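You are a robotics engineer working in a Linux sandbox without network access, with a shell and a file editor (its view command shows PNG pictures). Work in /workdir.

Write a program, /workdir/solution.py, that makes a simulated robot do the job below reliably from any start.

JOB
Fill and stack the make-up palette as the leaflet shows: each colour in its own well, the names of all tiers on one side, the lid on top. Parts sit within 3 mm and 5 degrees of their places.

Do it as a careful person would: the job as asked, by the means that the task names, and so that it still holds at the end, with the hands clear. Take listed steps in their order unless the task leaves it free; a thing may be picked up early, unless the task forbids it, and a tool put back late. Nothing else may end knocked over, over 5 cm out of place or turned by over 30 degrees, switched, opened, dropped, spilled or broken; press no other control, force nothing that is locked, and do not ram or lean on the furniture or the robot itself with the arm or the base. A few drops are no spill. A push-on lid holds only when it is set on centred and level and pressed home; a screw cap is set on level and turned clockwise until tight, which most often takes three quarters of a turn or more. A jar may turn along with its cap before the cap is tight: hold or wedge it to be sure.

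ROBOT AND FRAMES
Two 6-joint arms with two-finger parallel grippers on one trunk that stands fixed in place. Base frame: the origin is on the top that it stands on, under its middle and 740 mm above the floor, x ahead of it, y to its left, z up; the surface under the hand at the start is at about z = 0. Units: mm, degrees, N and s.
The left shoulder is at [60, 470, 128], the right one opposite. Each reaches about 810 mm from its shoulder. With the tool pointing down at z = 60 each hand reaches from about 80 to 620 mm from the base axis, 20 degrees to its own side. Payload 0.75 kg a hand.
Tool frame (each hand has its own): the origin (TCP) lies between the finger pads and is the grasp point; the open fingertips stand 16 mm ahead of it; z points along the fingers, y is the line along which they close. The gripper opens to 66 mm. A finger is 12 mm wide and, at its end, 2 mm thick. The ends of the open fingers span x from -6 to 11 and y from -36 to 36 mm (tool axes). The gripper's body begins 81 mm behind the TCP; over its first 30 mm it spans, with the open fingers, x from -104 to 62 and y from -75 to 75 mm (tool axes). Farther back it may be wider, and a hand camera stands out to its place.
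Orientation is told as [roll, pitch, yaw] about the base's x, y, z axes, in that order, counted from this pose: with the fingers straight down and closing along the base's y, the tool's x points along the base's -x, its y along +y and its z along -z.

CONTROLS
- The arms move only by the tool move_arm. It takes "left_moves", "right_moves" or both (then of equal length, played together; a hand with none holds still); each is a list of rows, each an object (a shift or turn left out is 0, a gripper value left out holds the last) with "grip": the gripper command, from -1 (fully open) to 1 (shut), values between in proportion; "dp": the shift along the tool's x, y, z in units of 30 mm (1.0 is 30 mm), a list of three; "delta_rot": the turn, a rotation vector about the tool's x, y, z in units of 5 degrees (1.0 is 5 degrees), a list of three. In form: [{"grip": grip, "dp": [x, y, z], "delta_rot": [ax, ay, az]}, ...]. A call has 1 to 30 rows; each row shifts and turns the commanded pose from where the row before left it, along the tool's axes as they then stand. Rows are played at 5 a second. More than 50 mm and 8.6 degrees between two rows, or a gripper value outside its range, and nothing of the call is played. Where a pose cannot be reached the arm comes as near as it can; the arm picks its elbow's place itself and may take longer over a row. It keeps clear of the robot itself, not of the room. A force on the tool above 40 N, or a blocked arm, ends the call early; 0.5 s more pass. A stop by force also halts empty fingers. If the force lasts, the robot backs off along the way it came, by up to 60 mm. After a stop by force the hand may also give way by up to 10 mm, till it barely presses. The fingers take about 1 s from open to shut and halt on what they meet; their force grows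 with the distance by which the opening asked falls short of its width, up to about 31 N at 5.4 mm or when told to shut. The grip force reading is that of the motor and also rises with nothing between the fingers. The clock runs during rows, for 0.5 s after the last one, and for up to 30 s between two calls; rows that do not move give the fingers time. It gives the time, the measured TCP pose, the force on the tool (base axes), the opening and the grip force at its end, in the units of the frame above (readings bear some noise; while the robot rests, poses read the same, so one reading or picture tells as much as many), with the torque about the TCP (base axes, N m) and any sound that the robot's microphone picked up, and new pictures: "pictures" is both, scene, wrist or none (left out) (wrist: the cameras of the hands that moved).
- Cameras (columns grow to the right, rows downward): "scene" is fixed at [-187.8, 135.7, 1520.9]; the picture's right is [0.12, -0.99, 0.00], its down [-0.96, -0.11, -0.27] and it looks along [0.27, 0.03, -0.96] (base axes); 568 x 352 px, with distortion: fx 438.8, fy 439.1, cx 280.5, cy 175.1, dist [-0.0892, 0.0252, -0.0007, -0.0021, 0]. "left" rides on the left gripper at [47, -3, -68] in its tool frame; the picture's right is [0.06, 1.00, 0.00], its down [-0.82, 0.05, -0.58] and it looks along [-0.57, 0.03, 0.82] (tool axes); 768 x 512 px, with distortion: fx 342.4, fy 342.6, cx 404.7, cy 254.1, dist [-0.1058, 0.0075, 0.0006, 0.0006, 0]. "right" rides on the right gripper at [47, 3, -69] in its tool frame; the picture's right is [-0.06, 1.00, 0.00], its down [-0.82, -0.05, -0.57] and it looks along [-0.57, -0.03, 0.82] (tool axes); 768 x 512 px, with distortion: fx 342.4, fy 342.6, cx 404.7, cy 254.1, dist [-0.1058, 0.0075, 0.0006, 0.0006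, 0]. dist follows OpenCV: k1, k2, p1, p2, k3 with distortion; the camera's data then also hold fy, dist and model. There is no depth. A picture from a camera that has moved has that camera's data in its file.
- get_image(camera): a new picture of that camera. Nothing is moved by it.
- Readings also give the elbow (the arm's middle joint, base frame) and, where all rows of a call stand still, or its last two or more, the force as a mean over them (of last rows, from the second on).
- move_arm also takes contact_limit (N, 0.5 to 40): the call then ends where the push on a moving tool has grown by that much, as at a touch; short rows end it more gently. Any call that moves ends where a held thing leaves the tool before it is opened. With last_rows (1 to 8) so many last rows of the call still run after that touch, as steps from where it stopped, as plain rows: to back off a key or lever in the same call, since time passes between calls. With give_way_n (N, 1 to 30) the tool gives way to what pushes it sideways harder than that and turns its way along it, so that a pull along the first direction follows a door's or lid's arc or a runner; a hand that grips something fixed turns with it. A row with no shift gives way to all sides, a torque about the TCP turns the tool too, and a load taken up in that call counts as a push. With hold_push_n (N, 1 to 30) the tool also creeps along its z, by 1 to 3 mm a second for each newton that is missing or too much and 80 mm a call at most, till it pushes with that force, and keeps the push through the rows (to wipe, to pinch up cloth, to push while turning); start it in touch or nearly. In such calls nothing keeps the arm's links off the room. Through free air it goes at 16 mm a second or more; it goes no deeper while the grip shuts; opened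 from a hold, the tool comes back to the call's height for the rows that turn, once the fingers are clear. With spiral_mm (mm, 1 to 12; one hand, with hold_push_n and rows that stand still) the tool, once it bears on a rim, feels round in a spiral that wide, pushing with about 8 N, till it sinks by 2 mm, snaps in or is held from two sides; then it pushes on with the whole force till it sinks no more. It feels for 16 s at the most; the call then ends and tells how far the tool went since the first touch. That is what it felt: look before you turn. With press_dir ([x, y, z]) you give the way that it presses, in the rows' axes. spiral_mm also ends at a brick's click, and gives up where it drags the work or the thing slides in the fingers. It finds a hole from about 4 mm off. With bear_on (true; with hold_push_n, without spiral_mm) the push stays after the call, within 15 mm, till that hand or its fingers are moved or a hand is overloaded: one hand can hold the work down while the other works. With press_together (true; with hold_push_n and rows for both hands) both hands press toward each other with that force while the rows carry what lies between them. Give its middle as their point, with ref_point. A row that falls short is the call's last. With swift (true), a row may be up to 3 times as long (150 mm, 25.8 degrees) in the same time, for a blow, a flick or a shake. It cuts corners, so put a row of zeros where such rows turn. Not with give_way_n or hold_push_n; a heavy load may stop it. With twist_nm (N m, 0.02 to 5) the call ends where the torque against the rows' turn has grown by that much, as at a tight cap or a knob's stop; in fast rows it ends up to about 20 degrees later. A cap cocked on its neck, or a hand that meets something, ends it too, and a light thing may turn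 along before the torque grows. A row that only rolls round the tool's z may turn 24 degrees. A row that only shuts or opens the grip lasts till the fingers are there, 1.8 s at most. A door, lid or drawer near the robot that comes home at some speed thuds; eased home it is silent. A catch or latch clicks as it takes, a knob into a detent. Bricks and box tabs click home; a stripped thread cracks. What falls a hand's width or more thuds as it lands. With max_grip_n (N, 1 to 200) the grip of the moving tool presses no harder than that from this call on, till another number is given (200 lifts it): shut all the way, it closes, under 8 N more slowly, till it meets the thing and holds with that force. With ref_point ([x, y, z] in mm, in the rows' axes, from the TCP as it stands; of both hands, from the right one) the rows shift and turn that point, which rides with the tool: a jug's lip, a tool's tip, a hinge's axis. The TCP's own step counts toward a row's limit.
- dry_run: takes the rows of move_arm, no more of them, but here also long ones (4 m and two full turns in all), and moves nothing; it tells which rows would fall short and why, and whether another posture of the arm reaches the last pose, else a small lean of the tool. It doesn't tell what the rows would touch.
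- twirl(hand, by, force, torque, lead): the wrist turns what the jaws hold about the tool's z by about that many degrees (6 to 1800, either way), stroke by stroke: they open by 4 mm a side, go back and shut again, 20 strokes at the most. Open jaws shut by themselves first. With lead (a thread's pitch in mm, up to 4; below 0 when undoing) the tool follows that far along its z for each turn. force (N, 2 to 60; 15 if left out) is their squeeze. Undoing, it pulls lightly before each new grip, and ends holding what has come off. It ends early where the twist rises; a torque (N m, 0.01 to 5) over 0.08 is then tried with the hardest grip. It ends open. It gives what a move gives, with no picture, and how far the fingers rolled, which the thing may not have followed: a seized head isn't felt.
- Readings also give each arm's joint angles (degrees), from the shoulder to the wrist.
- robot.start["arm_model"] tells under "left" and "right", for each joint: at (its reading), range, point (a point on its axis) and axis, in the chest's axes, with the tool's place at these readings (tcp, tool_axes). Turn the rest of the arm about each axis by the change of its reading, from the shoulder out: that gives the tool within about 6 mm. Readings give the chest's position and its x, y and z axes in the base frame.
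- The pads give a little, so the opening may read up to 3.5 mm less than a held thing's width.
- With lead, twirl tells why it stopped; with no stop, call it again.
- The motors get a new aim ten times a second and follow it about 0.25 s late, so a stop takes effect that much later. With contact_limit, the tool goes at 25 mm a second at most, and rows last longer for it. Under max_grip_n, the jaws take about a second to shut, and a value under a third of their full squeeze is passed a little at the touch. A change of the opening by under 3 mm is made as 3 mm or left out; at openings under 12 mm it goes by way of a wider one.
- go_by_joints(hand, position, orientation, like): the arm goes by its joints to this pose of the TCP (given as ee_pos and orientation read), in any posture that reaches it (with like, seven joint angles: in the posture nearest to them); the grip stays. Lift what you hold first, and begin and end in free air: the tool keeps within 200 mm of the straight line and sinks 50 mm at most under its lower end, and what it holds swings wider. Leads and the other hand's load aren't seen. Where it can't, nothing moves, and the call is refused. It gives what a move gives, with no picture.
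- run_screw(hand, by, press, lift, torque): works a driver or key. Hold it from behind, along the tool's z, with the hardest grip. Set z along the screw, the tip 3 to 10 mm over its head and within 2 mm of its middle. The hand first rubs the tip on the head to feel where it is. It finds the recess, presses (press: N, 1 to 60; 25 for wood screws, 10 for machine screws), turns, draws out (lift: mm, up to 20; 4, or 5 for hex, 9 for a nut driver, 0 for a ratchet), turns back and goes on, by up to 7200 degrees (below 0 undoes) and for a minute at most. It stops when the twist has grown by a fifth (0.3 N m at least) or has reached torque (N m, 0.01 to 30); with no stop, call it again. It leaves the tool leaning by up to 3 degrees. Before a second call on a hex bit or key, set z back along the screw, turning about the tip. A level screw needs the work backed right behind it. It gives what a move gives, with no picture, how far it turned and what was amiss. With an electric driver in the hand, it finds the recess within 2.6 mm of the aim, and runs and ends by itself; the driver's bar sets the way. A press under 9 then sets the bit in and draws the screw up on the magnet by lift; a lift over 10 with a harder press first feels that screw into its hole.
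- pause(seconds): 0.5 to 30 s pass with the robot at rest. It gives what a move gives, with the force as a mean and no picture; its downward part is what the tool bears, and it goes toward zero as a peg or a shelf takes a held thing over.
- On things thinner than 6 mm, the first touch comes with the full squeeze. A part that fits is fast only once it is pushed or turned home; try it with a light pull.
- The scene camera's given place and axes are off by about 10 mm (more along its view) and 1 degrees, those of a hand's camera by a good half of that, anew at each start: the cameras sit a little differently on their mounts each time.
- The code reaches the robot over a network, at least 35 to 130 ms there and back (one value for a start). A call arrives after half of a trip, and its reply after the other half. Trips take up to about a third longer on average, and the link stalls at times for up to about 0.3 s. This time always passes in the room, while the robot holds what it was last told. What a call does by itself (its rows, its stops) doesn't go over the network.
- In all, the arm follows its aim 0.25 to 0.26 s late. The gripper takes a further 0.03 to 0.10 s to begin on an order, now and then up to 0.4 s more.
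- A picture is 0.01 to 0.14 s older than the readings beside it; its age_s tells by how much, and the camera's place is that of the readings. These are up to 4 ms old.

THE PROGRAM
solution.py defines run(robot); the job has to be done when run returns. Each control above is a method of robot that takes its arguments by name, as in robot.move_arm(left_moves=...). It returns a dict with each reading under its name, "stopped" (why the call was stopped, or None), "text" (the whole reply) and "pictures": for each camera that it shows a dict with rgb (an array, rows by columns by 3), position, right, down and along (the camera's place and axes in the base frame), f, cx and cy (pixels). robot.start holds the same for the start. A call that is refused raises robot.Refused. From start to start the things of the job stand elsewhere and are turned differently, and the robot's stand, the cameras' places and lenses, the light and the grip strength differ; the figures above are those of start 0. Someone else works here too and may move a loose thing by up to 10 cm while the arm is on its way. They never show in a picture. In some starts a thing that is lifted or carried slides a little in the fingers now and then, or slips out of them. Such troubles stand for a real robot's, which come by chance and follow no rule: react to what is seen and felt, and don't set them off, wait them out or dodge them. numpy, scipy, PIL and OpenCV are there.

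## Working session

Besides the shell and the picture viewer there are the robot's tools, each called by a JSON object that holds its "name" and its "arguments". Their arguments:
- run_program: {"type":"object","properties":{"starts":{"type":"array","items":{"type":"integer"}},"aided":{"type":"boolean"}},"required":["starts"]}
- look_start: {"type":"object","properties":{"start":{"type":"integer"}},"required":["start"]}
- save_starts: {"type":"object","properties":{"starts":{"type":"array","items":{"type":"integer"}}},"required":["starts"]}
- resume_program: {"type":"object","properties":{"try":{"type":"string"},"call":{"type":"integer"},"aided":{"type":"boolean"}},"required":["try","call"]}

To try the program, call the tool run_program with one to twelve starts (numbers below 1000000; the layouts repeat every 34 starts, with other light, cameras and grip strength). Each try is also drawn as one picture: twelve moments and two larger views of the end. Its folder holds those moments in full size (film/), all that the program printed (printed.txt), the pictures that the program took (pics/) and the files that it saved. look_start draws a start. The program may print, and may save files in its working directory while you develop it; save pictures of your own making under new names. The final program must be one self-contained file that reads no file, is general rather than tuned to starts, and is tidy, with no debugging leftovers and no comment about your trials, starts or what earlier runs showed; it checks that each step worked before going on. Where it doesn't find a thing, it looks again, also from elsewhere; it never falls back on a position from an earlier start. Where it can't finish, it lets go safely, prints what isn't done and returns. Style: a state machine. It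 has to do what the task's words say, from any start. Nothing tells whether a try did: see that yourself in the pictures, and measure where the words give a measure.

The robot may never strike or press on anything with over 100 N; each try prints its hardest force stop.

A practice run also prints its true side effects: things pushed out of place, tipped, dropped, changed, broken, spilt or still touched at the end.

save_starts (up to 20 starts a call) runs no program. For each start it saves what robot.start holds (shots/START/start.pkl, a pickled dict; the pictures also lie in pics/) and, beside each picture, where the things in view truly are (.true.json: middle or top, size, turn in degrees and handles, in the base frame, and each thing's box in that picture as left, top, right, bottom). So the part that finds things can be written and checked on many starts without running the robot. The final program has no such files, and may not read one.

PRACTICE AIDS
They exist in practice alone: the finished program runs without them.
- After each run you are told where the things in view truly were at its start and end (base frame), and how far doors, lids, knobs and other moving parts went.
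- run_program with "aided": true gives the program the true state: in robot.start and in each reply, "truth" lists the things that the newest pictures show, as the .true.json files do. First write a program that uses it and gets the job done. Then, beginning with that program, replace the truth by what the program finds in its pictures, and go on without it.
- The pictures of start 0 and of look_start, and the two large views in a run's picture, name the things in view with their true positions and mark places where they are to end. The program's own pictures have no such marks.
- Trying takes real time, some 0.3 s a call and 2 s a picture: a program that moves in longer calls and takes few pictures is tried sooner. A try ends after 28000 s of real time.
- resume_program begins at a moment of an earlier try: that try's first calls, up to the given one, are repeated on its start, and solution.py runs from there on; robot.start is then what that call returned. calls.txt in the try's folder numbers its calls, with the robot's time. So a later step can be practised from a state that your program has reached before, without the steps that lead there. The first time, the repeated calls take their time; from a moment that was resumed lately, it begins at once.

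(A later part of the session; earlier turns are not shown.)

```bash
cd /workdir && cat src/d_view.py src/e_edges.py
```

```text
# ---------------------------------------------------------------------------------------- pictures

# The outline of the +y finger as the hand's camera sees it, with the gripper shut (tool frame).
FINGER_EDGE = np.array([[18.1, 22.3, -32.1], [8.7, 0.25, 16.6], [-1.3, -0.15, 15.65], [-18.75, 4.75, -32.1]])
TO_TINT = np.float32([[1 / 3, 1, 0], [1 / 3, -1, 1], [1 / 3, 0, -1]])
CLIPPED = 249


def sample(image, pixels):
    """An image's values at pixels of any array shape."""
    count = pixels.size // 2
    flat = np.zeros((count // 256 + 1, 256, 2), np.float32)
    flat.reshape(-1, 2)[:count] = np.clip(pixels.reshape(-1, 2), -50, 2000)
    values = cv2.remap(image, flat, None, cv2.INTER_LINEAR).reshape((-1,) + image.shape[2:])
    return values[:count].reshape(pixels.shape[:-1] + image.shape[2:])


def wood_in(rgb):
    """The logarithms of the table's red, green and blue in a picture."""
    logs = np.log(rgb + 4)
    tint, clipped = logs @ TO_TINT, rgb.max(2) > CLIPPED
    wood = np.all((tint > (4.2, -0.1, 0.22)) & (tint < (5.6, 0.4, 0.6)), 2) & (clipped | (tint[..., 1] > 0.08))
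    if np.mean(wood & ~clipped) < 0.02:
        return np.float32([5.3, 5.08, 4.72])
    return np.median((logs - logs[..., 2:])[wood & ~clipped], 0) + np.median(logs[wood, 2])


class View:
    """A picture of a hand's camera, with the joints as they were read."""

    def __init__(self, arm, reply):
        picture = reply["pictures"][arm.hand]
        self.arm, self.opening = arm, reply[arm.hand + "_width"]
        self.joints = inverse(arm.hand, read_tool(reply, arm.hand))
        self.focal = np.array([picture["f"], picture["fy"]])
        self.centre, self.bend = np.array([picture["cx"], picture["cy"]]), np.array(picture["dist"])
        self.rgb = cv2.GaussianBlur(picture["rgb"].astype(np.float32), (0, 0), 0.7)
        self.wood = wood_in(self.rgb[::4, ::4])
        self.update()

    def update(self):
        """Takes over the arm's present calibration."""
        self.tool = self.arm.true_pose(self.joints)
        self.camera = self.tool @ self.arm.mount
        self.free = self._beside_fingers()

    def pixels(self, seen):
        """Where points given in the camera's frame lie in the picture."""
        x = seen[..., :2] / np.maximum(seen[..., 2:], 1.0)
        r2 = np.minimum((x * x).sum(-1, keepdims=True), 3.5)
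        k1, k2, p1, p2 = self.bend[:4]
        skew = 2 * x * (x @ [p2, p1])[..., None] + r2 * [p2, p1]
        return (x * (1 + k1 * r2 + k2 * r2 * r2) + skew) * self.focal + self.centre

    def project(self, points):
        return self.pixels(carry(inv(self.camera), points))

    def rays(self, pixels):
        """The directions of pixels in the camera's frame."""
        rays = np.ones(np.shape(pixels)[:-1] + (3,))
        rays[..., :2] = (pixels - self.centre) / self.focal
        for _ in range(12):
            rays[..., :2] += 1.2 * (pixels - self.pixels(rays)) / self.focal
        return rays

    def on_plane(self, pixels, z):
        rays = self.rays(pixels) @ self.camera[:3, :3].T
        return self.camera[:3, 3] + rays * (z - self.camera[2, 3]) / np.minimum(rays[..., 2:], -0.05)

    def shows(self, pixels, screens=()):
        """Which pixels are hidden neither by the gripper nor by screens, the shapes and poses of parts."""
        free = self.free.copy() if screens else self.free
        for shape, pose in screens:
            corners = self.project(carry(pose, np.vstack([shape.outline(1.0), shape.outline(1.0, shape.size[2] + 0.5)])))
            cv2.fillConvexPoly(free, cv2.convexHull(np.int32(corners)), 0)
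        return sample(free, pixels) > 0.99

    def colours(self, points, screens=()):
        """The colours of those points that are in sight."""
        pixels = self.project(points)
        return sample(self.rgb, pixels[self.shows(pixels, screens)])

    def tint(self, rgb, expected):
        """Colours relative to the table; clipped channels are filled in as the expected tint would have them."""
        logs, like = np.log(rgb + 4) - self.wood, np.float32(expected) @ np.linalg.inv(TO_TINT)
        clipped = rgb > CLIPPED
        light = np.maximum((logs - like).max(-1), np.where(clipped.all(-1), 0, -9))
        return np.where(clipped, like + light[..., None], logs) @ TO_TINT

    def gap(self, rgb, colour):
        """How unlike a part's colour these are; 1 is about as far as light and shade take them."""
        shade, glare = np.float32(colour).reshape(-1, 3)[[0, -1]]
        leeway = np.float32([0.4, 0.08, 0.11]) + np.float32([0, 0.17, 0.17]) * np.abs(shade + glare) / 2
        gap, span = (self.tint(rgb, glare) - shade) / leeway, (glare - shade) / leeway
        return length(gap - np.clip(gap @ span / (span @ span + 1e-6), 0, 1)[..., None] * span)

    def is_wood(self, rgb):
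        return np.all(np.abs(self.tint(rgb, (0, 0, 0)) - (-0.12, 0.015, 0.01)) < (0.53, 0.075, 0.13), -1) & (rgb[..., 2] < CLIPPED)

    def finger_edges(self):
        return [(FINGER_EDGE + [0, self.opening / 2, 0]) * [1, side, 1] for side in (-1, 1)]

    def _beside_fingers(self):
        """1 where the picture shows the room, 0 where it shows the gripper."""
        free = np.ones(self.rgb.shape[:2], np.float32)
        for side, (root, tip, heel, foot) in zip((-1, 1), self.finger_edges()):
            hump = np.array([28.5, side * (self.opening / 2 + 14), -41.0])
            corners = [hump + [0, side * 30, 0], hump, root, tip, heel, foot + 0.5 * (foot - heel)]
            line = np.concatenate([np.linspace(a, b, 6) for a, b in zip(corners, corners[1:])])
            line = self.pixels(carry(inv(self.arm.mount), line))
            rim = self.centre[0] + side * 600
            outline = np.int32(np.round([[rim, line[0, 1]], *line, [line[-1, 0], 900], [rim, 900]]))
            cv2.fillPoly(free, [outline], 0)
            cv2.polylines(free, [outline], True, 0, 7)
        free[:2], free[-2:], free[:, :2], free[:, -2:] = 0, 0, 0, 0
        return free

# ------------------------------------------------------------------------------------------- edges

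def image_normals(view, points, tangents):
    pixels = view.project(points)
    along = view.project(points + 0.1 * tangents) - pixels
    return pixels, along[:, ::-1] * [-1, 1] / np.maximum(length(along), 1e-9)[:, None]


def edge_profiles(view, pixels, normals, reach):
    """The colour gradient across edges: offsets in pixels, gradients, and where they are in sight."""
    offsets = np.arange(-reach - 0.5, reach + 0.6, 0.5)
    line = pixels[:, None] + offsets[:, None] * normals[:, None]
    sideways = normals[:, None, ::-1] * [-1, 1]
    colours = sum(sample(view.rgb, line + k * sideways) for k in (-1.5, 0, 1.5)) / 3
    gradients = (colours[:, 2:] - colours[:, :-2]) / np.sqrt(colours.mean((1, 2), keepdims=True) + 20)
    return offsets[1:-1], gradients, view.shows(line[:, 1:-1])


def peaks_of(offsets, strength):
    """Marks the local maxima of profiles and gives their places between the samples."""
    before, here, after = strength[:, :-2], strength[:, 1:-1], strength[:, 2:]
    places = offsets[1:-1] + 0.25 * (after - before) / np.maximum(2 * here - before - after, 1e-6)
    return np.where((here > before) & (here >= after), here, 0.0), places


def fit_face(views, shape, pose, reach, spread):
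    """Fits the border of a pan's top, within reach; spread is the doubt in the six ways of nudge.

    The border is that of the colour or, where that is as pale as the rim, the rim's outer one.
    Gives the pose and the share of the whole border that was found where the pose has it."""
    a, b = np.array(shape.face) / 2
    points, outward = ring(a, b, b if shape is ROUND else 1.0, 0, step=2.0)
    top = pose @ shift(z=shape.size[2])
    tangents = np.cross([0, 0, 1], outward) @ top[:3, :3].T
    change = np.zeros(6)

    def misfit(x, rim):
        border = carry(top @ nudge(x), points + rim * outward)
        return np.concatenate([((view.project(border) - edges) * normals).sum(1)[good] / 0.5
                               for view, edges, normals, good in found])

    def fitted(rim):
        x = solve(lambda x: misfit(x, rim), change, spread, width=1.5)
        return np.log1p((misfit(x, rim) / 1.5) ** 2).sum() + ((x / spread) ** 2).sum(), rim, x

    for window in (reach, reach / 2 + 0.5, 1.5):
        found = []
        for view in views:
            scale = view.focal[0] / length(top[:3, 3] - view.camera[:3, 3])
            pixels, normals = image_normals(view, carry(top @ nudge(change), points), tangents)
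            offsets, gradients, shown = edge_profiles(view, pixels, normals, np.ceil(window * scale + 1.5))
            strength, places = peaks_of(offsets, length(gradients))
            strength *= shown[:, 1:-1]
            clear = strength > np.maximum(0.22, 0.35 * strength.max(1, keepdims=True))
            edges = pixels + places[np.arange(len(points)), clear.argmax(1)][:, None] * normals
            found.append((view, edges, normals, clear.any(1) & view.shows(pixels)))
        if len(misfit(change, 0.0)) < 8:
            return pose, 0.0
        _, rim, change = min(fitted(0.0), fitted(shape.size[1] / 2 - b))
    share = (np.abs(misfit(change, rim)) < 2).sum() / len(points) / len(views)
    return top @ nudge(change) @ shift(z=-shape.size[2]), share


def slab_edges(shape, eye, filled):
    """The edges of a tier or the lid that can be seen from eye: points and outward normals."""
    def seen(edge, least=-9.0, most=9.0):
        points, normals = edge
        lean = ((eye - points) * normals).sum(1) / (eye[2] - points[:, 2])
        return [array[(least < lean) & (lean < most)] for array in edge]

    (a, b), top = np.array(shape.face) / 2, shape.size[2]
    ledge = ring(shape.size[0] / 2, shape.size[1] / 2, 3.0, SHOULDER)
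    edges = [seen(ledge, least=-0.85 if shape.wells else -9.0),
             seen(ring(shape.size[0] / 2, shape.size[1] / 2, 3.0, 0.3, step=6.0), least=0.15)]
    if shape.wells:
        edges += [seen(ring(a, b, 2.0, SHOULDER), least=0.3), seen(ring(a, b, 2.0, top - CHAMFER), least=-1.0),
                  ring(a - CHAMFER, b - CHAMFER, 2.0, top, step=6.0)]
    for centre in set(shape.wells) - set(filled):
        edges += [seen(ring(*shape.well, top - CHAMFER, centre), most=1.0),
                  seen(ring(*shape.well, SHOULDER + 0.3, centre), most=-0.3),
                  ring(*np.array(shape.well) + CHAMFER, top, centre, step=6.0)]
    return [np.vstack(arrays) for arrays in zip(*edges)]


def applicator_edges(eye):
    """The outline of an applicator's handle and of its two tips as seen from eye."""
    def outline(a, b, radius):
        points, normals = ring(a, b, radius, middle, step=1.5)
        lean = ((eye - points) * normals).sum(1, keepdims=True) / (eye[2] - middle)
        rounding = radius * ((normals - lean * [0, 0, 1]) / np.hypot(1, lean) - normals)
        return points + rounding - np.sign(lean) * [0, 0, middle - radius], normals, lean[:, 0]

    middle = APPLICATOR.size[2] / 2
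    handle, outward, lean = outline(*np.array(APPLICATOR.face) / 2, 2.3)
    tips, around, _ = outline(APPLICATOR.size[0] / 2, 5.2, 3.3)
    clear, beyond = (np.abs(outward[:, 0]) < 0.5) | (lean < -0.1), np.abs(tips[:, 0]) > 27
    return np.vstack([handle[clear], tips[beyond]]), np.vstack([outward[clear], around[beyond]])


def best_step(slopes, offsets, profiles, window):
    """The level shift and turn, within a window, that lays the edges on the strongest gradients."""
    grid = np.linspace(-window, window, 2 * int(np.ceil(window / 0.5)) + 1)
    steps = np.array([(x, y, 0, 0, 0, turn * 0.7) for x in grid for y in grid for turn in grid])
    smooth = cv2.GaussianBlur(profiles, (7, 1), 1.2)
    places = np.clip(np.rint((steps @ slopes.T - offsets[0]) * 2), 0, len(offsets) - 1).astype(int)
    return steps[smooth[np.arange(len(slopes)), places].sum(1).argmax()]


def fit_edges(views, shape, pose, reach, spread, filled=(), screens=()):
    """Fits a tier, the lid or an applicator to the edges in pictures, as fit_face does a pan.

    filled are the wells in use, and screens are the shapes and poses of parts in front.
    Gives the pose and the share that was found of the edges in sight, or of the crosswise ones if less."""
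    change, spread = np.zeros(6), np.array(spread, float)
    for window in (reach, 1.0):
        slopes, profiles, crosswise = [], [], []
        now = pose @ nudge(change)
        for view in views:
            eye = carry(inv(now), view.camera[:3, 3])
            points, outward = applicator_edges(eye) if shape is APPLICATOR else slab_edges(shape, eye, filled)
            pixels, normals = image_normals(view, carry(now, points), np.cross([0, 0, 1], outward) @ now[:3, :3].T)
            use = view.shows(pixels, screens)
            slopes.append(np.transpose([((view.project(carry(now @ nudge(d), points)) - pixels) * normals).sum(1)[use] * 10
                                        for d in np.eye(6) / 10]))
            offsets, gradients, shown = edge_profiles(view, pixels[use], normals[use], np.ceil(window * 6))
            profiles.append(np.sqrt(np.minimum(length(gradients), 2.0) * shown + 0.03))
            crosswise.extend(np.abs(outward[use, 0]) > 0.7)
        slopes, profiles = np.vstack(slopes), np.vstack(profiles).astype(np.float32)
        if len(slopes) < 30 or sum(crosswise) < 4:
            return pose, 0.0
        few = slice(None, None, len(slopes) // 400 + 1)
        step = best_step(slopes[few], offsets, profiles[few], window)
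        strength, places = peaks_of(offsets, profiles)
        weight = np.maximum(strength - 0.35, 0)
        for blur in (1.5, 1.0, 0.8, 0.7, 0.7, 0.7):
            gaps = places - (slopes @ step)[:, None]
            pull = weight * np.exp(-0.5 * (gaps / blur) ** 2)
            trust = pull.sum(1) / (pull.sum(1) + 0.15)
            gap = (pull * gaps).sum(1) / (pull.sum(1) + 1e-9)
            information = (slopes.T * trust) @ slopes / 4 + np.diag(spread ** -2)
            step += np.linalg.solve(information, slopes.T @ (trust * gap) / 4 - (change + step) / spread ** 2)
        change += step
    return pose @ nudge(change), min(trust.mean(), trust[crosswise].mean())
```

```bash
cd /workdir && cat src/f_find.py src/g_calib.py
```

```text
# ----------------------------------------------------------------------------------- finding parts

LEGIBLE = 0.035                                 # lettering that is surely a name


def plain_patches(view):
    """The small plain patches of a picture: the pixels of their borders, and their colours."""
    root = np.sqrt(view.rgb + 8)
    slope = np.sqrt((cv2.Sobel(root, -1, 1, 0) ** 2 + cv2.Sobel(root, -1, 0, 1) ** 2).sum(2)) / 8
    for limit in (0.1, 0.16, 0.28, 0.5):
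        plain = cv2.morphologyEx(np.uint8((slope < limit) & (view.free > 0)), cv2.MORPH_OPEN, np.ones((3, 3)))
        count, labels, boxes, _ = cv2.connectedComponentsWithStats(plain, connectivity=4)
        for label in range(1, count):
            left, top, wide, high, area = boxes[label]
            if 60 < area < 40000:
                window = np.s_[max(top - 4, 0):top + high + 4, max(left - 4, 0):left + wide + 4]
                patch = np.uint8(labels[window] == label)
                grown = cv2.dilate(patch, cv2.getStructuringElement(cv2.MORPH_ELLIPSE, (5, 5)))
                border = max(cv2.findContours(grown, cv2.RETR_EXTERNAL, cv2.CHAIN_APPROX_NONE)[0], key=len)[:, 0]
                border = border + np.array([window[1].start, window[0].start], float)
                if view.shows(border).mean() > 0.9:
                    yield border, np.median(view.rgb[window][patch > 0], 0)


def pan_within(view, border):
    """The shape of a pan whose top has this border in the picture, and its pose; or two Nones."""
    eye, height = view.camera[:3, 3], ROUND.size[2]
    points = view.on_plane(border, height)
    if length(points - eye).max() > min(560.0, 3.0 * eye[2]):
        return None, None
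    flat = np.float32(points[:, :2])
    middle, (long, short), yaw = cv2.minAreaRect(flat)
    if long < short:
        long, short, yaw = short, long, yaw + 90
    fill = cv2.contourArea(flat) / max(long * short, 1.0)
    if long < 1.25 * short and 0.72 < fill < 0.87:
        shape = ROUND
    elif 1.35 * short < long < 2.0 * short and fill > 0.85:
        shape = BLUSH
    else:
        return None, None
    top = eye + (np.r_[middle, height] - eye) * shape.face[0] / long
    return shape, level(*top - [0, 0, height], yaw)


@dataclass
class Pan:
    """A pan in a picture; gaps tells how unlike each part's colour it is."""
    view: View
    shape: Shape
    pose: np.ndarray
    gaps: dict

    def names(self):
        """What it may be, the likeliest first."""
        names = sorted((name for name in PALETTE if shape_of(name) is self.shape), key=self.gaps.get)
        return [name for name in names if self.gaps[name] < min(1.4, self.gaps[names[0]] + 0.35)]

    def on_table(self):
        """Its pose, moved along the line of sight till it lies on the table."""
        height = self.shape.size[2]
        top = self.view.on_plane(self.view.project(carry(self.pose, [0, 0, height])), height)
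        return level(*top[:2], 0, yaw_of(self.pose))

    def among_wood(self):
        around = carry(self.on_table(), self.shape.outline(16.0))
        return self.view.is_wood(self.view.colours(around)).sum() >= 0.3 * len(around)


def gaps_of(view, rgb):
    return {name: float(view.gap(rgb, colour)) for name, (_, colour) in PALETTE.items()}


def pans_in(view, highest=0.0):
    """The pans in a picture that lie no higher than highest, as their size tells."""
    eye, pans = view.camera[:3, 3], []
    for border, rgb in plain_patches(view):
        shape, pose = pan_within(view, border)
        if shape and -0.3 * eye[2] < pose[2, 3] < highest + 0.2 * eye[2]:
            pan = Pan(view, shape, pose, gaps_of(view, rgb))
            if pan.names() and all(apart(other.on_table(), pan.on_table()) > 8 for other in pans):
                pan.pose, share = fit_face([view], shape, pose, 2.5, (3, 3, 10, 3, 3, 5))
                if share > 0.75:
                    pans.append(pan)
    return pans


def lettering(view, pose):
    """How strong the fine pattern is where a tier would have its name; 0 if that is out of sight."""
    along, up = np.meshgrid(np.arange(-24, 24, 0.5), np.arange(5.5, 11, 1.0))
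    pixels = view.project(carry(pose, np.stack([along, np.full_like(along, -BASE.size[1] / 2), up], -1)))
    grey = np.log(sample(view.rgb, pixels).mean(2) + 20)
    return np.median((np.abs(grey - cv2.blur(grey, (13, 1))) * view.shows(pixels)).mean(0))


class Map:
    """What several pictures show on a level plane, cell by cell."""

    CELL = 3.0

    def __init__(self, views, z, low=(-90.0, -640.0), high=(780.0, 780.0)):
        self.low = np.array(low)
        xs, ys = (np.arange(a, b, self.CELL) for a, b in zip(low, high))
        self.points = np.stack(np.broadcast_arrays(xs[None], ys[:, None], z), -1)
        self.layers = []
        for view in views:
            slant = (view.camera[2, 3] - z) / length(self.points - view.camera[:3, 3])
            near = slant > 0.35
            pixels = view.project(self.points[near])
            shown = view.shows(pixels)
            near[near] = shown
            self.layers.append((view, near, slant[near] ** 2, sample(view.rgb, pixels[shown])))

    def votes(self, test):
        """From -1 where no picture passes the test to 1 where all do; 0 where none shows the cell."""
        votes, weights = np.zeros((2, *self.points.shape[:2]), np.float32)
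        for view, cells, weight, rgb in self.layers:
            votes[cells] += np.where(test(view, rgb), weight, -weight)
            weights[cells] += weight
        return votes / (weights + 0.02)

    def coloured(self, colour):
        return self.votes(lambda view, rgb: (view.gap(rgb, colour) < 1.3) & ~view.is_wood(rgb))

    def places(self, name, count):
        """The best few places for a slab or an applicator: (score, x, y, yaw)."""
        own, wood = self.coloured(PALETTE[name][1]), self.votes(View.is_wood)
        if shape_of(name) is APPLICATOR:
            return self._match([(own, (0, 0), (20, 4.6), 0.3), (self.coloured(SPONGE), (28, 99), (38, 4.6), 0.4),
                                (own, (42, 9), (48, 15), -0.15), (wood, (42, 9), (48, 15), 0.15)], 51, 5.0, count)
        return self._match([(own, (0, 0), (99, 26), 0.5),
                            (own, (103, 30), (112, 39), -0.25), (wood, (103, 30), (112, 39), 0.25)], 120, 3.0, count)

    def _match(self, frames, reach, step, count):
        """frames are votes, the inner and outer half sizes of the area in which they count, and a weight."""
        grid = np.meshgrid(*[np.arange(-reach, reach + 1, self.CELL)] * 2)
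        best, yaws = np.full((2, *self.points.shape[:2]), -1.0)
        for yaw in np.arange(0, 180, step):
            along, across = np.abs(np.einsum("ij,jkl->ikl", rot(2, -yaw)[:2, :2], grid))
            score = 0
            for votes, inner, outer, weight in frames:
                kernel = np.float32((along < outer[0]) & (across < outer[1]) & ~((along < inner[0]) & (across < inner[1])))
                score = score + cv2.filter2D(votes, -1, kernel * weight / kernel.sum(), borderType=cv2.BORDER_CONSTANT)
            yaws[score > best] = yaw
            best = np.maximum(best, score)
        found = []
        for _ in range(count):
            cell = np.unravel_index(best.argmax(), best.shape)
            found.append((best[cell], *self.points[cell][:2], yaws[cell]))
            best[length(self.points - self.points[cell]) < reach / 3] = -1
        return found

# ------------------------------------------------------------------------------------- calibration

class Build:
    """How an arm truly stands: the errors of its joint readings, its camera's mount and its foot."""

    SPREAD = np.array([1.0, 0.5, 0.5, 2.5, 2.5, 2.5,  5.0, 5.0, 6.0, 0.5, 0.5, 0.5,  4.0, 4.0, 1.5, 0.4, 0.4])

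    def __init__(self, hand, start):
        self.hand = hand
        self.drawn_mount = inv(read_tool(start, hand)) @ read_camera(start["pictures"][hand])
        self.drawn_mount[:3, 3] = 47.0, -3.0 * SIDE[hand], -68.0
        self.adopt(np.zeros(len(self.SPREAD)))

    def adopt(self, errors):
        self.errors = np.array(errors)
        self.mount = self.mount_with(errors[6:12])
        self.foot = shift(*shoulder(self.hand)) @ nudge([*errors[12:], 0]) @ shift(*-shoulder(self.hand))

    def mount_with(self, change):
        return shift(*change[:3]) @ self.drawn_mount @ nudge([0, 0, 0, *change[3:]])

    def true_pose(self, joints):
        return self.foot @ forward(self.hand, joints + self.errors[:6])

    def joints_for(self, tool):
        return inverse(self.hand, inv(self.foot) @ tool) - self.errors[:6]


class FingerOutline:
    """The edges of the fingers in a picture; they tell how the camera sits on the hand."""

    def __init__(self, view):
        points, tangents = [], []
        for side, edge in zip((-1, 1), view.finger_edges()):
            shares = np.linspace(0.3, 0.93, 10), np.linspace(0.2, 0.8, 6), np.linspace(0.07, 0.9, 10)
            for a, b, share in zip(edge, edge[1:], shares):
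                points.append(a + share[:, None] * (b - a))
                tangents.append(np.tile(side * (b - a) / length(b - a), (len(share), 1)))
        self.view, self.points = view, np.vstack(points)
        _, self.normals = image_normals(view, carry(view.tool, self.points), np.vstack(tangents) @ view.tool[:3, :3].T)
        self.change = self._search()
        for reach in (6, 3, 3):
            pixels = self._pixels(self.change)
            offsets, gradients, _ = edge_profiles(view, pixels, self.normals, reach)
            strength, places = peaks_of(offsets, gradients.mean(2))
            self.found = strength.max(1) > 0.4
            self.edges = pixels + places[np.arange(len(pixels)), strength.argmax(1)][:, None] * self.normals
            self.change = solve(lambda x: self.misfit(x) / 0.4, self.change, Build.SPREAD[6:12], width=2)
        self.quality = np.exp(-self.misfit(self.change) ** 2).sum() / len(self.points)

    def _pixels(self, change):
        return self.view.pixels(carry(inv(self.view.arm.mount_with(change)), self.points))

    def _search(self):
        bright = cv2.GaussianBlur(np.log(self.view.rgb.max(2) + 10), (0, 0), 1.5)
        shifts = np.array(list(itertools.product(np.arange(-16, 16.1), np.arange(-14, 14.1), np.arange(-21, 21.1, 1.5))))
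        pixels = self.view.pixels(carry(inv(self.view.arm.drawn_mount), self.points[::2] - shifts[:, None]))
        step = sample(bright, pixels + 3 * self.normals[::2]) - sample(bright, pixels - 3 * self.normals[::2])
        return np.r_[shifts[np.minimum(step, 0.5).sum(1).argmax()], 0, 0, 0]

    def misfit(self, change):
        return ((self._pixels(change) - self.edges) * self.normals).sum(1)[self.found]


def calibrate(arms, views):
    """Fits both arms' errors so that all pictures agree on where the pans lie; tells whether they do."""
    fingers = []
    for arm in arms:
        outlines = [FingerOutline(view) for view in [view for view in views if view.arm is arm][:4]]
        fingers.append(max(outlines, key=lambda outline: outline.quality))
        arm.adopt(np.r_[arm.errors[:6], fingers[-1].change, arm.errors[12:]])
    for view in views:
        view.update()
    sightings = [(k, pan.names()[0], carry(pan.on_table(), [0, 0, ROUND.size[2]]))
                 for k, view in enumerate(views) for pan in pans_in(view) if pan.among_wood()]
    names = sorted({name for _, name, _ in sightings})
    if len(names) < 4:
        return False
    places = []
    for name in names:
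        points = np.array([point for _, other, point in sightings if other == name])
        places.append(points[np.minimum(length(points - points[:, None]), 40).sum(1).argmin()])
    in_view = [k for k, _, _ in sightings]
    of_pan = [names.index(name) for _, name, _ in sightings]
    pixels = np.array([views[k].project(point) for k, _, point in sightings])
    size = len(Build.SPREAD)

    def misfit(x):
        for k, arm in enumerate(arms):
            arm.adopt(x[k * size:(k + 1) * size])
        cameras = inv(np.array([view.arm.true_pose(view.joints) @ view.arm.mount for view in views]))[in_view]
        points = (np.array(places) + x[2 * size:].reshape(-1, 2) @ np.eye(3)[:2])[of_pan]
        return views[0].pixels(np.einsum("nij,nj->ni", cameras[:, :3, :3], points) + cameras[:, :3, 3]) - pixels

    def residuals(x):
        pans = misfit(x).ravel() / 0.5
        return np.concatenate([pans, *(outline.misfit(arm.errors[6:12]) for arm, outline in zip(arms, fingers))])

    x = np.concatenate([arm.errors for arm in arms] + [np.zeros(2 * len(names))])
    for width in (40, 12, 4, 2):
        x = solve(residuals, x, np.r_[Build.SPREAD, Build.SPREAD, [100] * 2 * len(names)], rounds=3, width=width)
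    errors = length(misfit(x))
    for view in views:
        view.update()
    log('  calibration', [(np.percentile(errors[[views[k].arm is arm for k in in_view]], [50, 90]), round(f.quality, 2), arm.errors) for arm, f in zip(arms, fingers)])
    return all(sum(views[k].arm is arm and error < 1.5 for k, error in zip(in_view, errors)) >= 20 for arm in arms)
```

```bash
cd /workdir && cat src/h_arm.py src/i_table.py
```

```text
# -------------------------------------------------------------------------------------------- arms

JOINT_RANGE = np.array([(-165, 165), (-95, 68), (17, 168), (-120, 120), (14, 123), (-168, 168)], float)


class Blocked(Exception):
    """A move ended early."""


def in_range(joints):
    """The least distance of any joint from the end of its range."""
    return min((joints - JOINT_RANGE[:, 0]).min(), (JOINT_RANGE[:, 1] - joints).min())


def friction(joints, pull):
    """By how much the commands have to lead the joints; pull is 1 to move one forward, -1 backward."""
    reach = carry(rot(1, joints[1]) @ shift(*UPPER_ARM) @ rot(1, joints[2]), [0, 0, FOREARM])[0]
    sag = np.array([0.0, 0.22 - 0.00335 * reach, -0.3, 0.0, -0.04, 0.0])
    return sag + pull * np.array([0.18, 0.22 + 0.00205 * reach, 0.48, 0.2, 0.29, 0.22])


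def between(hand, start, end, step=40.0):
    """Tool poses from start to end. The wrist goes straight, but round the arm's foot and the pole."""
    def heading(points):
        return np.degrees(np.arctan2(*(points - shoulder(hand)[:2]).T[::-1]))

    def describe(pose):
        yaw, pitch, roll = Rotation.from_matrix((pose @ POINTING_DOWN)[:3, :3]).as_euler("ZYX", degrees=True)
        wrist = carry(pose, [0, 0, -HAND])[:2]
        return np.r_[wrist, pose[2, 3], wrap(yaw - heading(wrist)), pitch, roll]

    dense = np.linspace(describe(start), describe(end), 201)
    for centre in (shoulder(hand)[:2], np.zeros(2)):
        out = dense[:, :2] - centre
        least = np.linspace(*np.minimum(length(out[[0, -1]]), 200.0), len(out))
        dense[:, :2] = centre + out * np.maximum(least / length(out), 1)[:, None]
    dense[:, 3] += np.unwrap(heading(dense[:, :2]), period=360)
    change = np.diff(dense, axis=0)
    effort = np.r_[0, np.cumsum(np.maximum(length(change[:, :3]) / step, length(change[:, 3:]) / 7.5) + 1e-9)]
    marks = np.linspace(0, effort[-1], int(np.ceil(effort[-1])) + 1)[1:]
    poses = [tool_pose(row[:3], *row[3:]) for row in np.transpose([np.interp(marks, effort, c) for c in dense.T])]
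    return [shift(*HAND * pose[:2, 2]) @ pose for pose in poses]


class Arm(Build):
    """One arm. Its methods take true tool poses; aim is the pose last commanded, as the robot reads it."""

    def __init__(self, robot, hand):
        super().__init__(hand, robot.start)
        self.robot, self.reply = robot, robot.start
        self.aim, self.pull = read_tool(self.reply, hand), np.zeros(6)

    @property
    def joints(self):
        return inverse(self.hand, read_tool(self.reply, self.hand))

    @property
    def tool(self):
        return self.true_pose(self.joints)

    @property
    def opening(self):
        return self.reply[self.hand + "_width"]

    def anchor(self):
        """Makes the commanded pose known again by commanding the pose that the arm is in."""
        self.aim = read_tool(self.reply, self.hand)
        self.reply = self.robot.go_by_joints(hand=self.hand, position=self.reply[self.hand + "_ee_pos"],
                                             orientation=self.reply[self.hand + "_orientation"])

    def _play(self, rows, picture=False, **options):
        for first in range(0, len(rows), 30):
            last = first + 30 >= len(rows)
            self.reply = self.robot.move_arm(**{self.hand + "_moves": rows[first:first + 30]}, **options,
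                                             pictures="wrist" if picture and last else "none")
            if self.reply["stopped"]:
                self.aim, self.pull = read_tool(self.reply, self.hand), np.zeros(6)
                raise Blocked(self.reply["stopped"])
        return View(self, self.reply) if picture else None

    def _rows_to(self, command):
        """Rows that take the commanded pose to these joints."""
        start = inverse(self.hand, self.aim)
        change = inv(self.aim) @ forward(self.hand, command)
        count = int(max(length(change[:3, 3]) / 48, length(turn_of(change)) / 8.3)) + 1
        rows = []
        for joints in np.linspace(start, command, count + 1)[1:]:
            change, self.aim = inv(self.aim) @ forward(self.hand, joints), forward(self.hand, joints)
            rows.append({"dp": (change[:3, 3] / 30).tolist(), "delta_rot": (turn_of(change) / 5).tolist()})
        return rows

    def go(self, *poses, step=40.0, picture=False, opening=None):
        """Moves through the poses, leading each joint by its friction; with picture, gives a View."""
        rows, joints = [], self.joints
        surplus = np.clip(inverse(self.hand, self.aim) - joints - friction(joints, self.pull), -0.6, 0.6)
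        for start, end in zip((self.tool, *poses), poses):
            for pose in between(self.hand, start, end, step):
                before, joints = joints, self.joints_for(pose)
                self.pull = np.clip(self.pull + 5 * (joints - before), -1, 1)
                rows += self._rows_to(joints + friction(joints, self.pull) + surplus)
        if opening is not None:
            rows[0]["grip"] = 1 - 2 * opening / FULL_OPENING
        return self._play(rows + [{}] * (2 * picture), picture)

    def grip(self, opening, force=200, picture=False):
        return self._play([{"grip": 1 - 2 * opening / FULL_OPENING}, {}], picture, max_grip_n=force)

    def rise(self, *heights, **options):
        """Goes straight up or down, through these heights above where it is."""
        return self.go(*(shift(z=height) @ self.tool for height in heights), **options)

# --------------------------------------------------------------------------------------- the table

def upright(pose, z=None):
    """A part's pose with its tilt taken out, and at the height z if that is given."""
    x, y, middle = carry(pose, [0, 0, GRIP_HEIGHT])
    return level(x, y, middle - GRIP_HEIGHT if z is None else z, yaw_of(pose))


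class Table:
    """Where the parts were last seen, which of them are in the palette, and what else stands in the way."""

    LEAN = 0.5                                  # the leaflet leans back by this much of its height

    def __init__(self, views):
        self.poses, self.seated = {}, ["base"]
        chart = Map(views, 0.0)
        covered = np.uint8((chart.votes(View.is_wood) < 0.3) & (chart.points[..., 0] > 440))
        fixed = cv2.morphologyEx(covered, cv2.MORPH_OPEN, np.ones((31, 31)))
        self.corner = chart.low
        self.open_space = cv2.distanceTransform(1 - fixed, cv2.DIST_L2, 5) * Map.CELL
        ahead = chart.points[(fixed > 0) & (np.abs(chart.points[..., 1]) < 400), 0]
        self.front = ahead.min(initial=chart.points[..., 0].max())
        self.note_pans(views)
        for name in PALETTE:
            if name not in self.poses:
                self.find(views, name)

    @property
    def slabs(self):
        """The slabs that the palette has so far, from the bottom up."""
        return [name for name in self.seated if shape_of(name) in SLABS]

    @property
    def height(self):
        return max([pose[2, 3] + shape_of(name).size[2] for name, pose in self.poses.items()] + [BASE.size[2]])

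    def seat(self, name):
        tier, place = place_of(name)
        return self.poses[tier] @ place

    def from_fixtures(self, points):
        """How far points are from the leaflet and the other things at the back, and from the robot's pole and feet."""
        cells = (points[..., :2] - self.LEAN * points[..., 2:] * [1, 0] - self.corner) / Map.CELL
        last = np.array(self.open_space.shape[::-1]) - 1
        gaps = [sample(self.open_space, np.clip(cells, 0, last)), length(points[..., :2]) - 40]
        return np.min(gaps + [length(points[..., :2] - shoulder(hand)[:2]) - 75 for hand in SIDE], 0)

    def from_part(self, points, name):
        shape, local = shape_of(name), carry(inv(self.poses[name]), points)
        radius = shape.size[1] / 2 if shape is ROUND else 0.0
        out = np.abs(local[..., :2]) - np.array(shape.size[:2]) / 2 + radius
        aside = length(np.maximum(out, 0)) + np.minimum(out.max(-1), 0) - radius
        return np.maximum(aside, local[..., 2] - shape.size[2])

    def clearance(self, points, ignore=()):
        parts = [self.from_part(points, name) for name in self.poses if name not in ignore]
        return np.min([self.from_fixtures(points), *parts], 0)

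    def note(self, name, pose):
        """Notes a part's pose, turned as nearly as before as its looks allow."""
        if name in self.poses:
            turn = yaw_of(self.poses[name]) - yaw_of(pose)
            pose = pose @ rot(2, turn if shape_of(name) is ROUND else 180 * np.round(turn / 180))
        self.put(name, pose)

    def put(self, name, pose):
        """Notes a part's pose; with the palette's highest slab goes all that is in the palette."""
        self.poses[name] = pose
        if name in self.seated:
            for count, slab in enumerate(self.slabs[::-1]):
                self.poses[slab] = shift(z=-count * SHOULDER) @ pose
            for part in self.seated:
                if shape_of(part) not in SLABS:
                    self.poses[part] = self.seat(part)

    def fit(self, views, name, pose, reach, rise=0.7, tilt=0.01, screens=()):
        """Fits a part to pictures, near a pose whose height and tilt are in doubt by so much.

        Gives the pose and how well it is borne out: over a half where the part is there."""
        shape, colour = PALETTE[name]
        spread = np.array([reach, reach, rise, tilt, tilt, reach])
        inside = [part for part in self.seated[1:] if place_of(part)[0] == name]
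        screens = [*screens, *((shape_of(part), pose @ place_of(part)[1]) for part in inside)]
        if shape in PANS:
            pose, share = fit_face(views, shape, pose, reach, spread)
            points = ring(7, 7, 7, shape.size[2], step=2.0)[0]
        else:
            filled = [place_of(part)[1][0, 3] for part in inside]
            pose, share = fit_edges(views, shape, pose, reach, spread, filled, screens)
            points = shape.outline(-4.0 if shape is APPLICATOR else -7.0, shape.size[2])
            points = points[np.abs(points[:, 0]) < shape.face[0] / 2]
        for view in views:
            rgb = view.colours(carry(pose, points), screens)
            if len(rgb) > 5 and shape in PANS:
                share *= name in Pan(view, shape, pose, gaps_of(view, np.median(rgb, 0))).names()
            elif len(rgb) > 5:
                share *= np.median(view.gap(rgb, colour)) < 1.8
        return pose, share

    def sight(self, views, name, screens=()):
        """Measures a part anew; tells whether the pictures show it near where it was."""
        pose = self.poses[name]
        if name in self.seated:
            pose, share = self.fit(views, name, upright(pose, SHOULDER * self.slabs.index(name)), 5.0, screens=screens)
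        elif pose[2, 3] < RAISED:
            pose, share = self.fit(views, name, upright(pose, 0.0), 5.0, screens=screens)
        else:
            pose, share = self.fit(views, name, pose, 5.0, 6.0, 10.0, screens)
        log('  sight', name, pose[:3, 3], round(yaw_of(pose), 1), 'moved', (inv(self.poses[name]) @ pose)[:3, 3], 'tilt', round(tilt_of(pose), 1), 'q', round(share, 2))
        if share > 0.5:
            self.note(name, pose)
        return share > 0.5

    def note_pans(self, views, but=None):
        """Notes the loose pans that the pictures show beyond doubt, each where most of them show it."""
        seen = {}
        for view in views:
            for pan in pans_in(view):
                if len(pan.names()) == 1 and pan.among_wood() and self.from_fixtures(pan.on_table()[:3, 3]) > 0:
                    seen.setdefault(pan.names()[0], []).insert(0, pan.on_table())
        for name, poses in seen.items():
            if name not in self.seated and name != but:
                self.note(name, min(poses, key=lambda pose: sum(min(apart(pose, other), 8) for other in poses)))

    def find(self, views, name):
        """Looks for a part anywhere in the pictures; tells whether it is there."""
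        for pose in self._pans(views, name) if shape_of(name) in PANS else self._long_parts(views, name):
            if self.from_fixtures(pose[:3, 3]) > 0:
                self.note(name, pose)
                log('  found', name, pose[:3, 3], round(yaw_of(pose), 1))
                return True
        return False

    def _pans(self, views, name):
        for view in views[::-1]:
            for pan in pans_in(view, self.height):
                rivals = [other for other in self.poses if other != name and pan.gaps[other] < pan.gaps[name] + 0.2]
                sight_line = np.linspace(pan.on_table()[:3, 3], pan.pose[:3, 3], 5) * [1, 1, 0]
                if name in pan.names() and all(self.from_part(sight_line, other).min() > -2 for other in rivals):
                    raised = pan.pose[2, 3] > 0.12 * length(view.camera[:3, 3] - pan.pose[:3, 3])
                    yield pan.pose if raised else pan.on_table()

    def _long_parts(self, views, name):
        shape, stack = shape_of(name), SHOULDER * (len(self.slabs) - 1)
        twins = [pose for other, pose in self.poses.items() if other != name and PALETTE[other] == PALETTE[name]]
        for z in [stack] if name in self.seated else [0.0, stack + SHOULDER + 3]:
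            for score, x, y, yaw in Map(views, z + (6 if shape is APPLICATOR else 19)).places(name, 3):
                pose = level(x, y, z, yaw)
                if score > 0.3 and all(apart(pose, twin) > 10 for twin in twins):
                    marks = carry(pose, np.outer(np.linspace(-0.4, 0.4, 5), [shape.size[0], 0, 0]))
                    near = sorted(views, key=lambda view: length(view.camera[:3, 3] - pose[:3, 3]) / (len(view.colours(marks)) + 0.1))
                    loose = z > 0 and name not in self.seated
                    pose, share = self.fit(near[:2], name, pose, 5.0, *((6.0, 5.0) if loose else ()))
                    if share > 0.5:
                        yield pose
```

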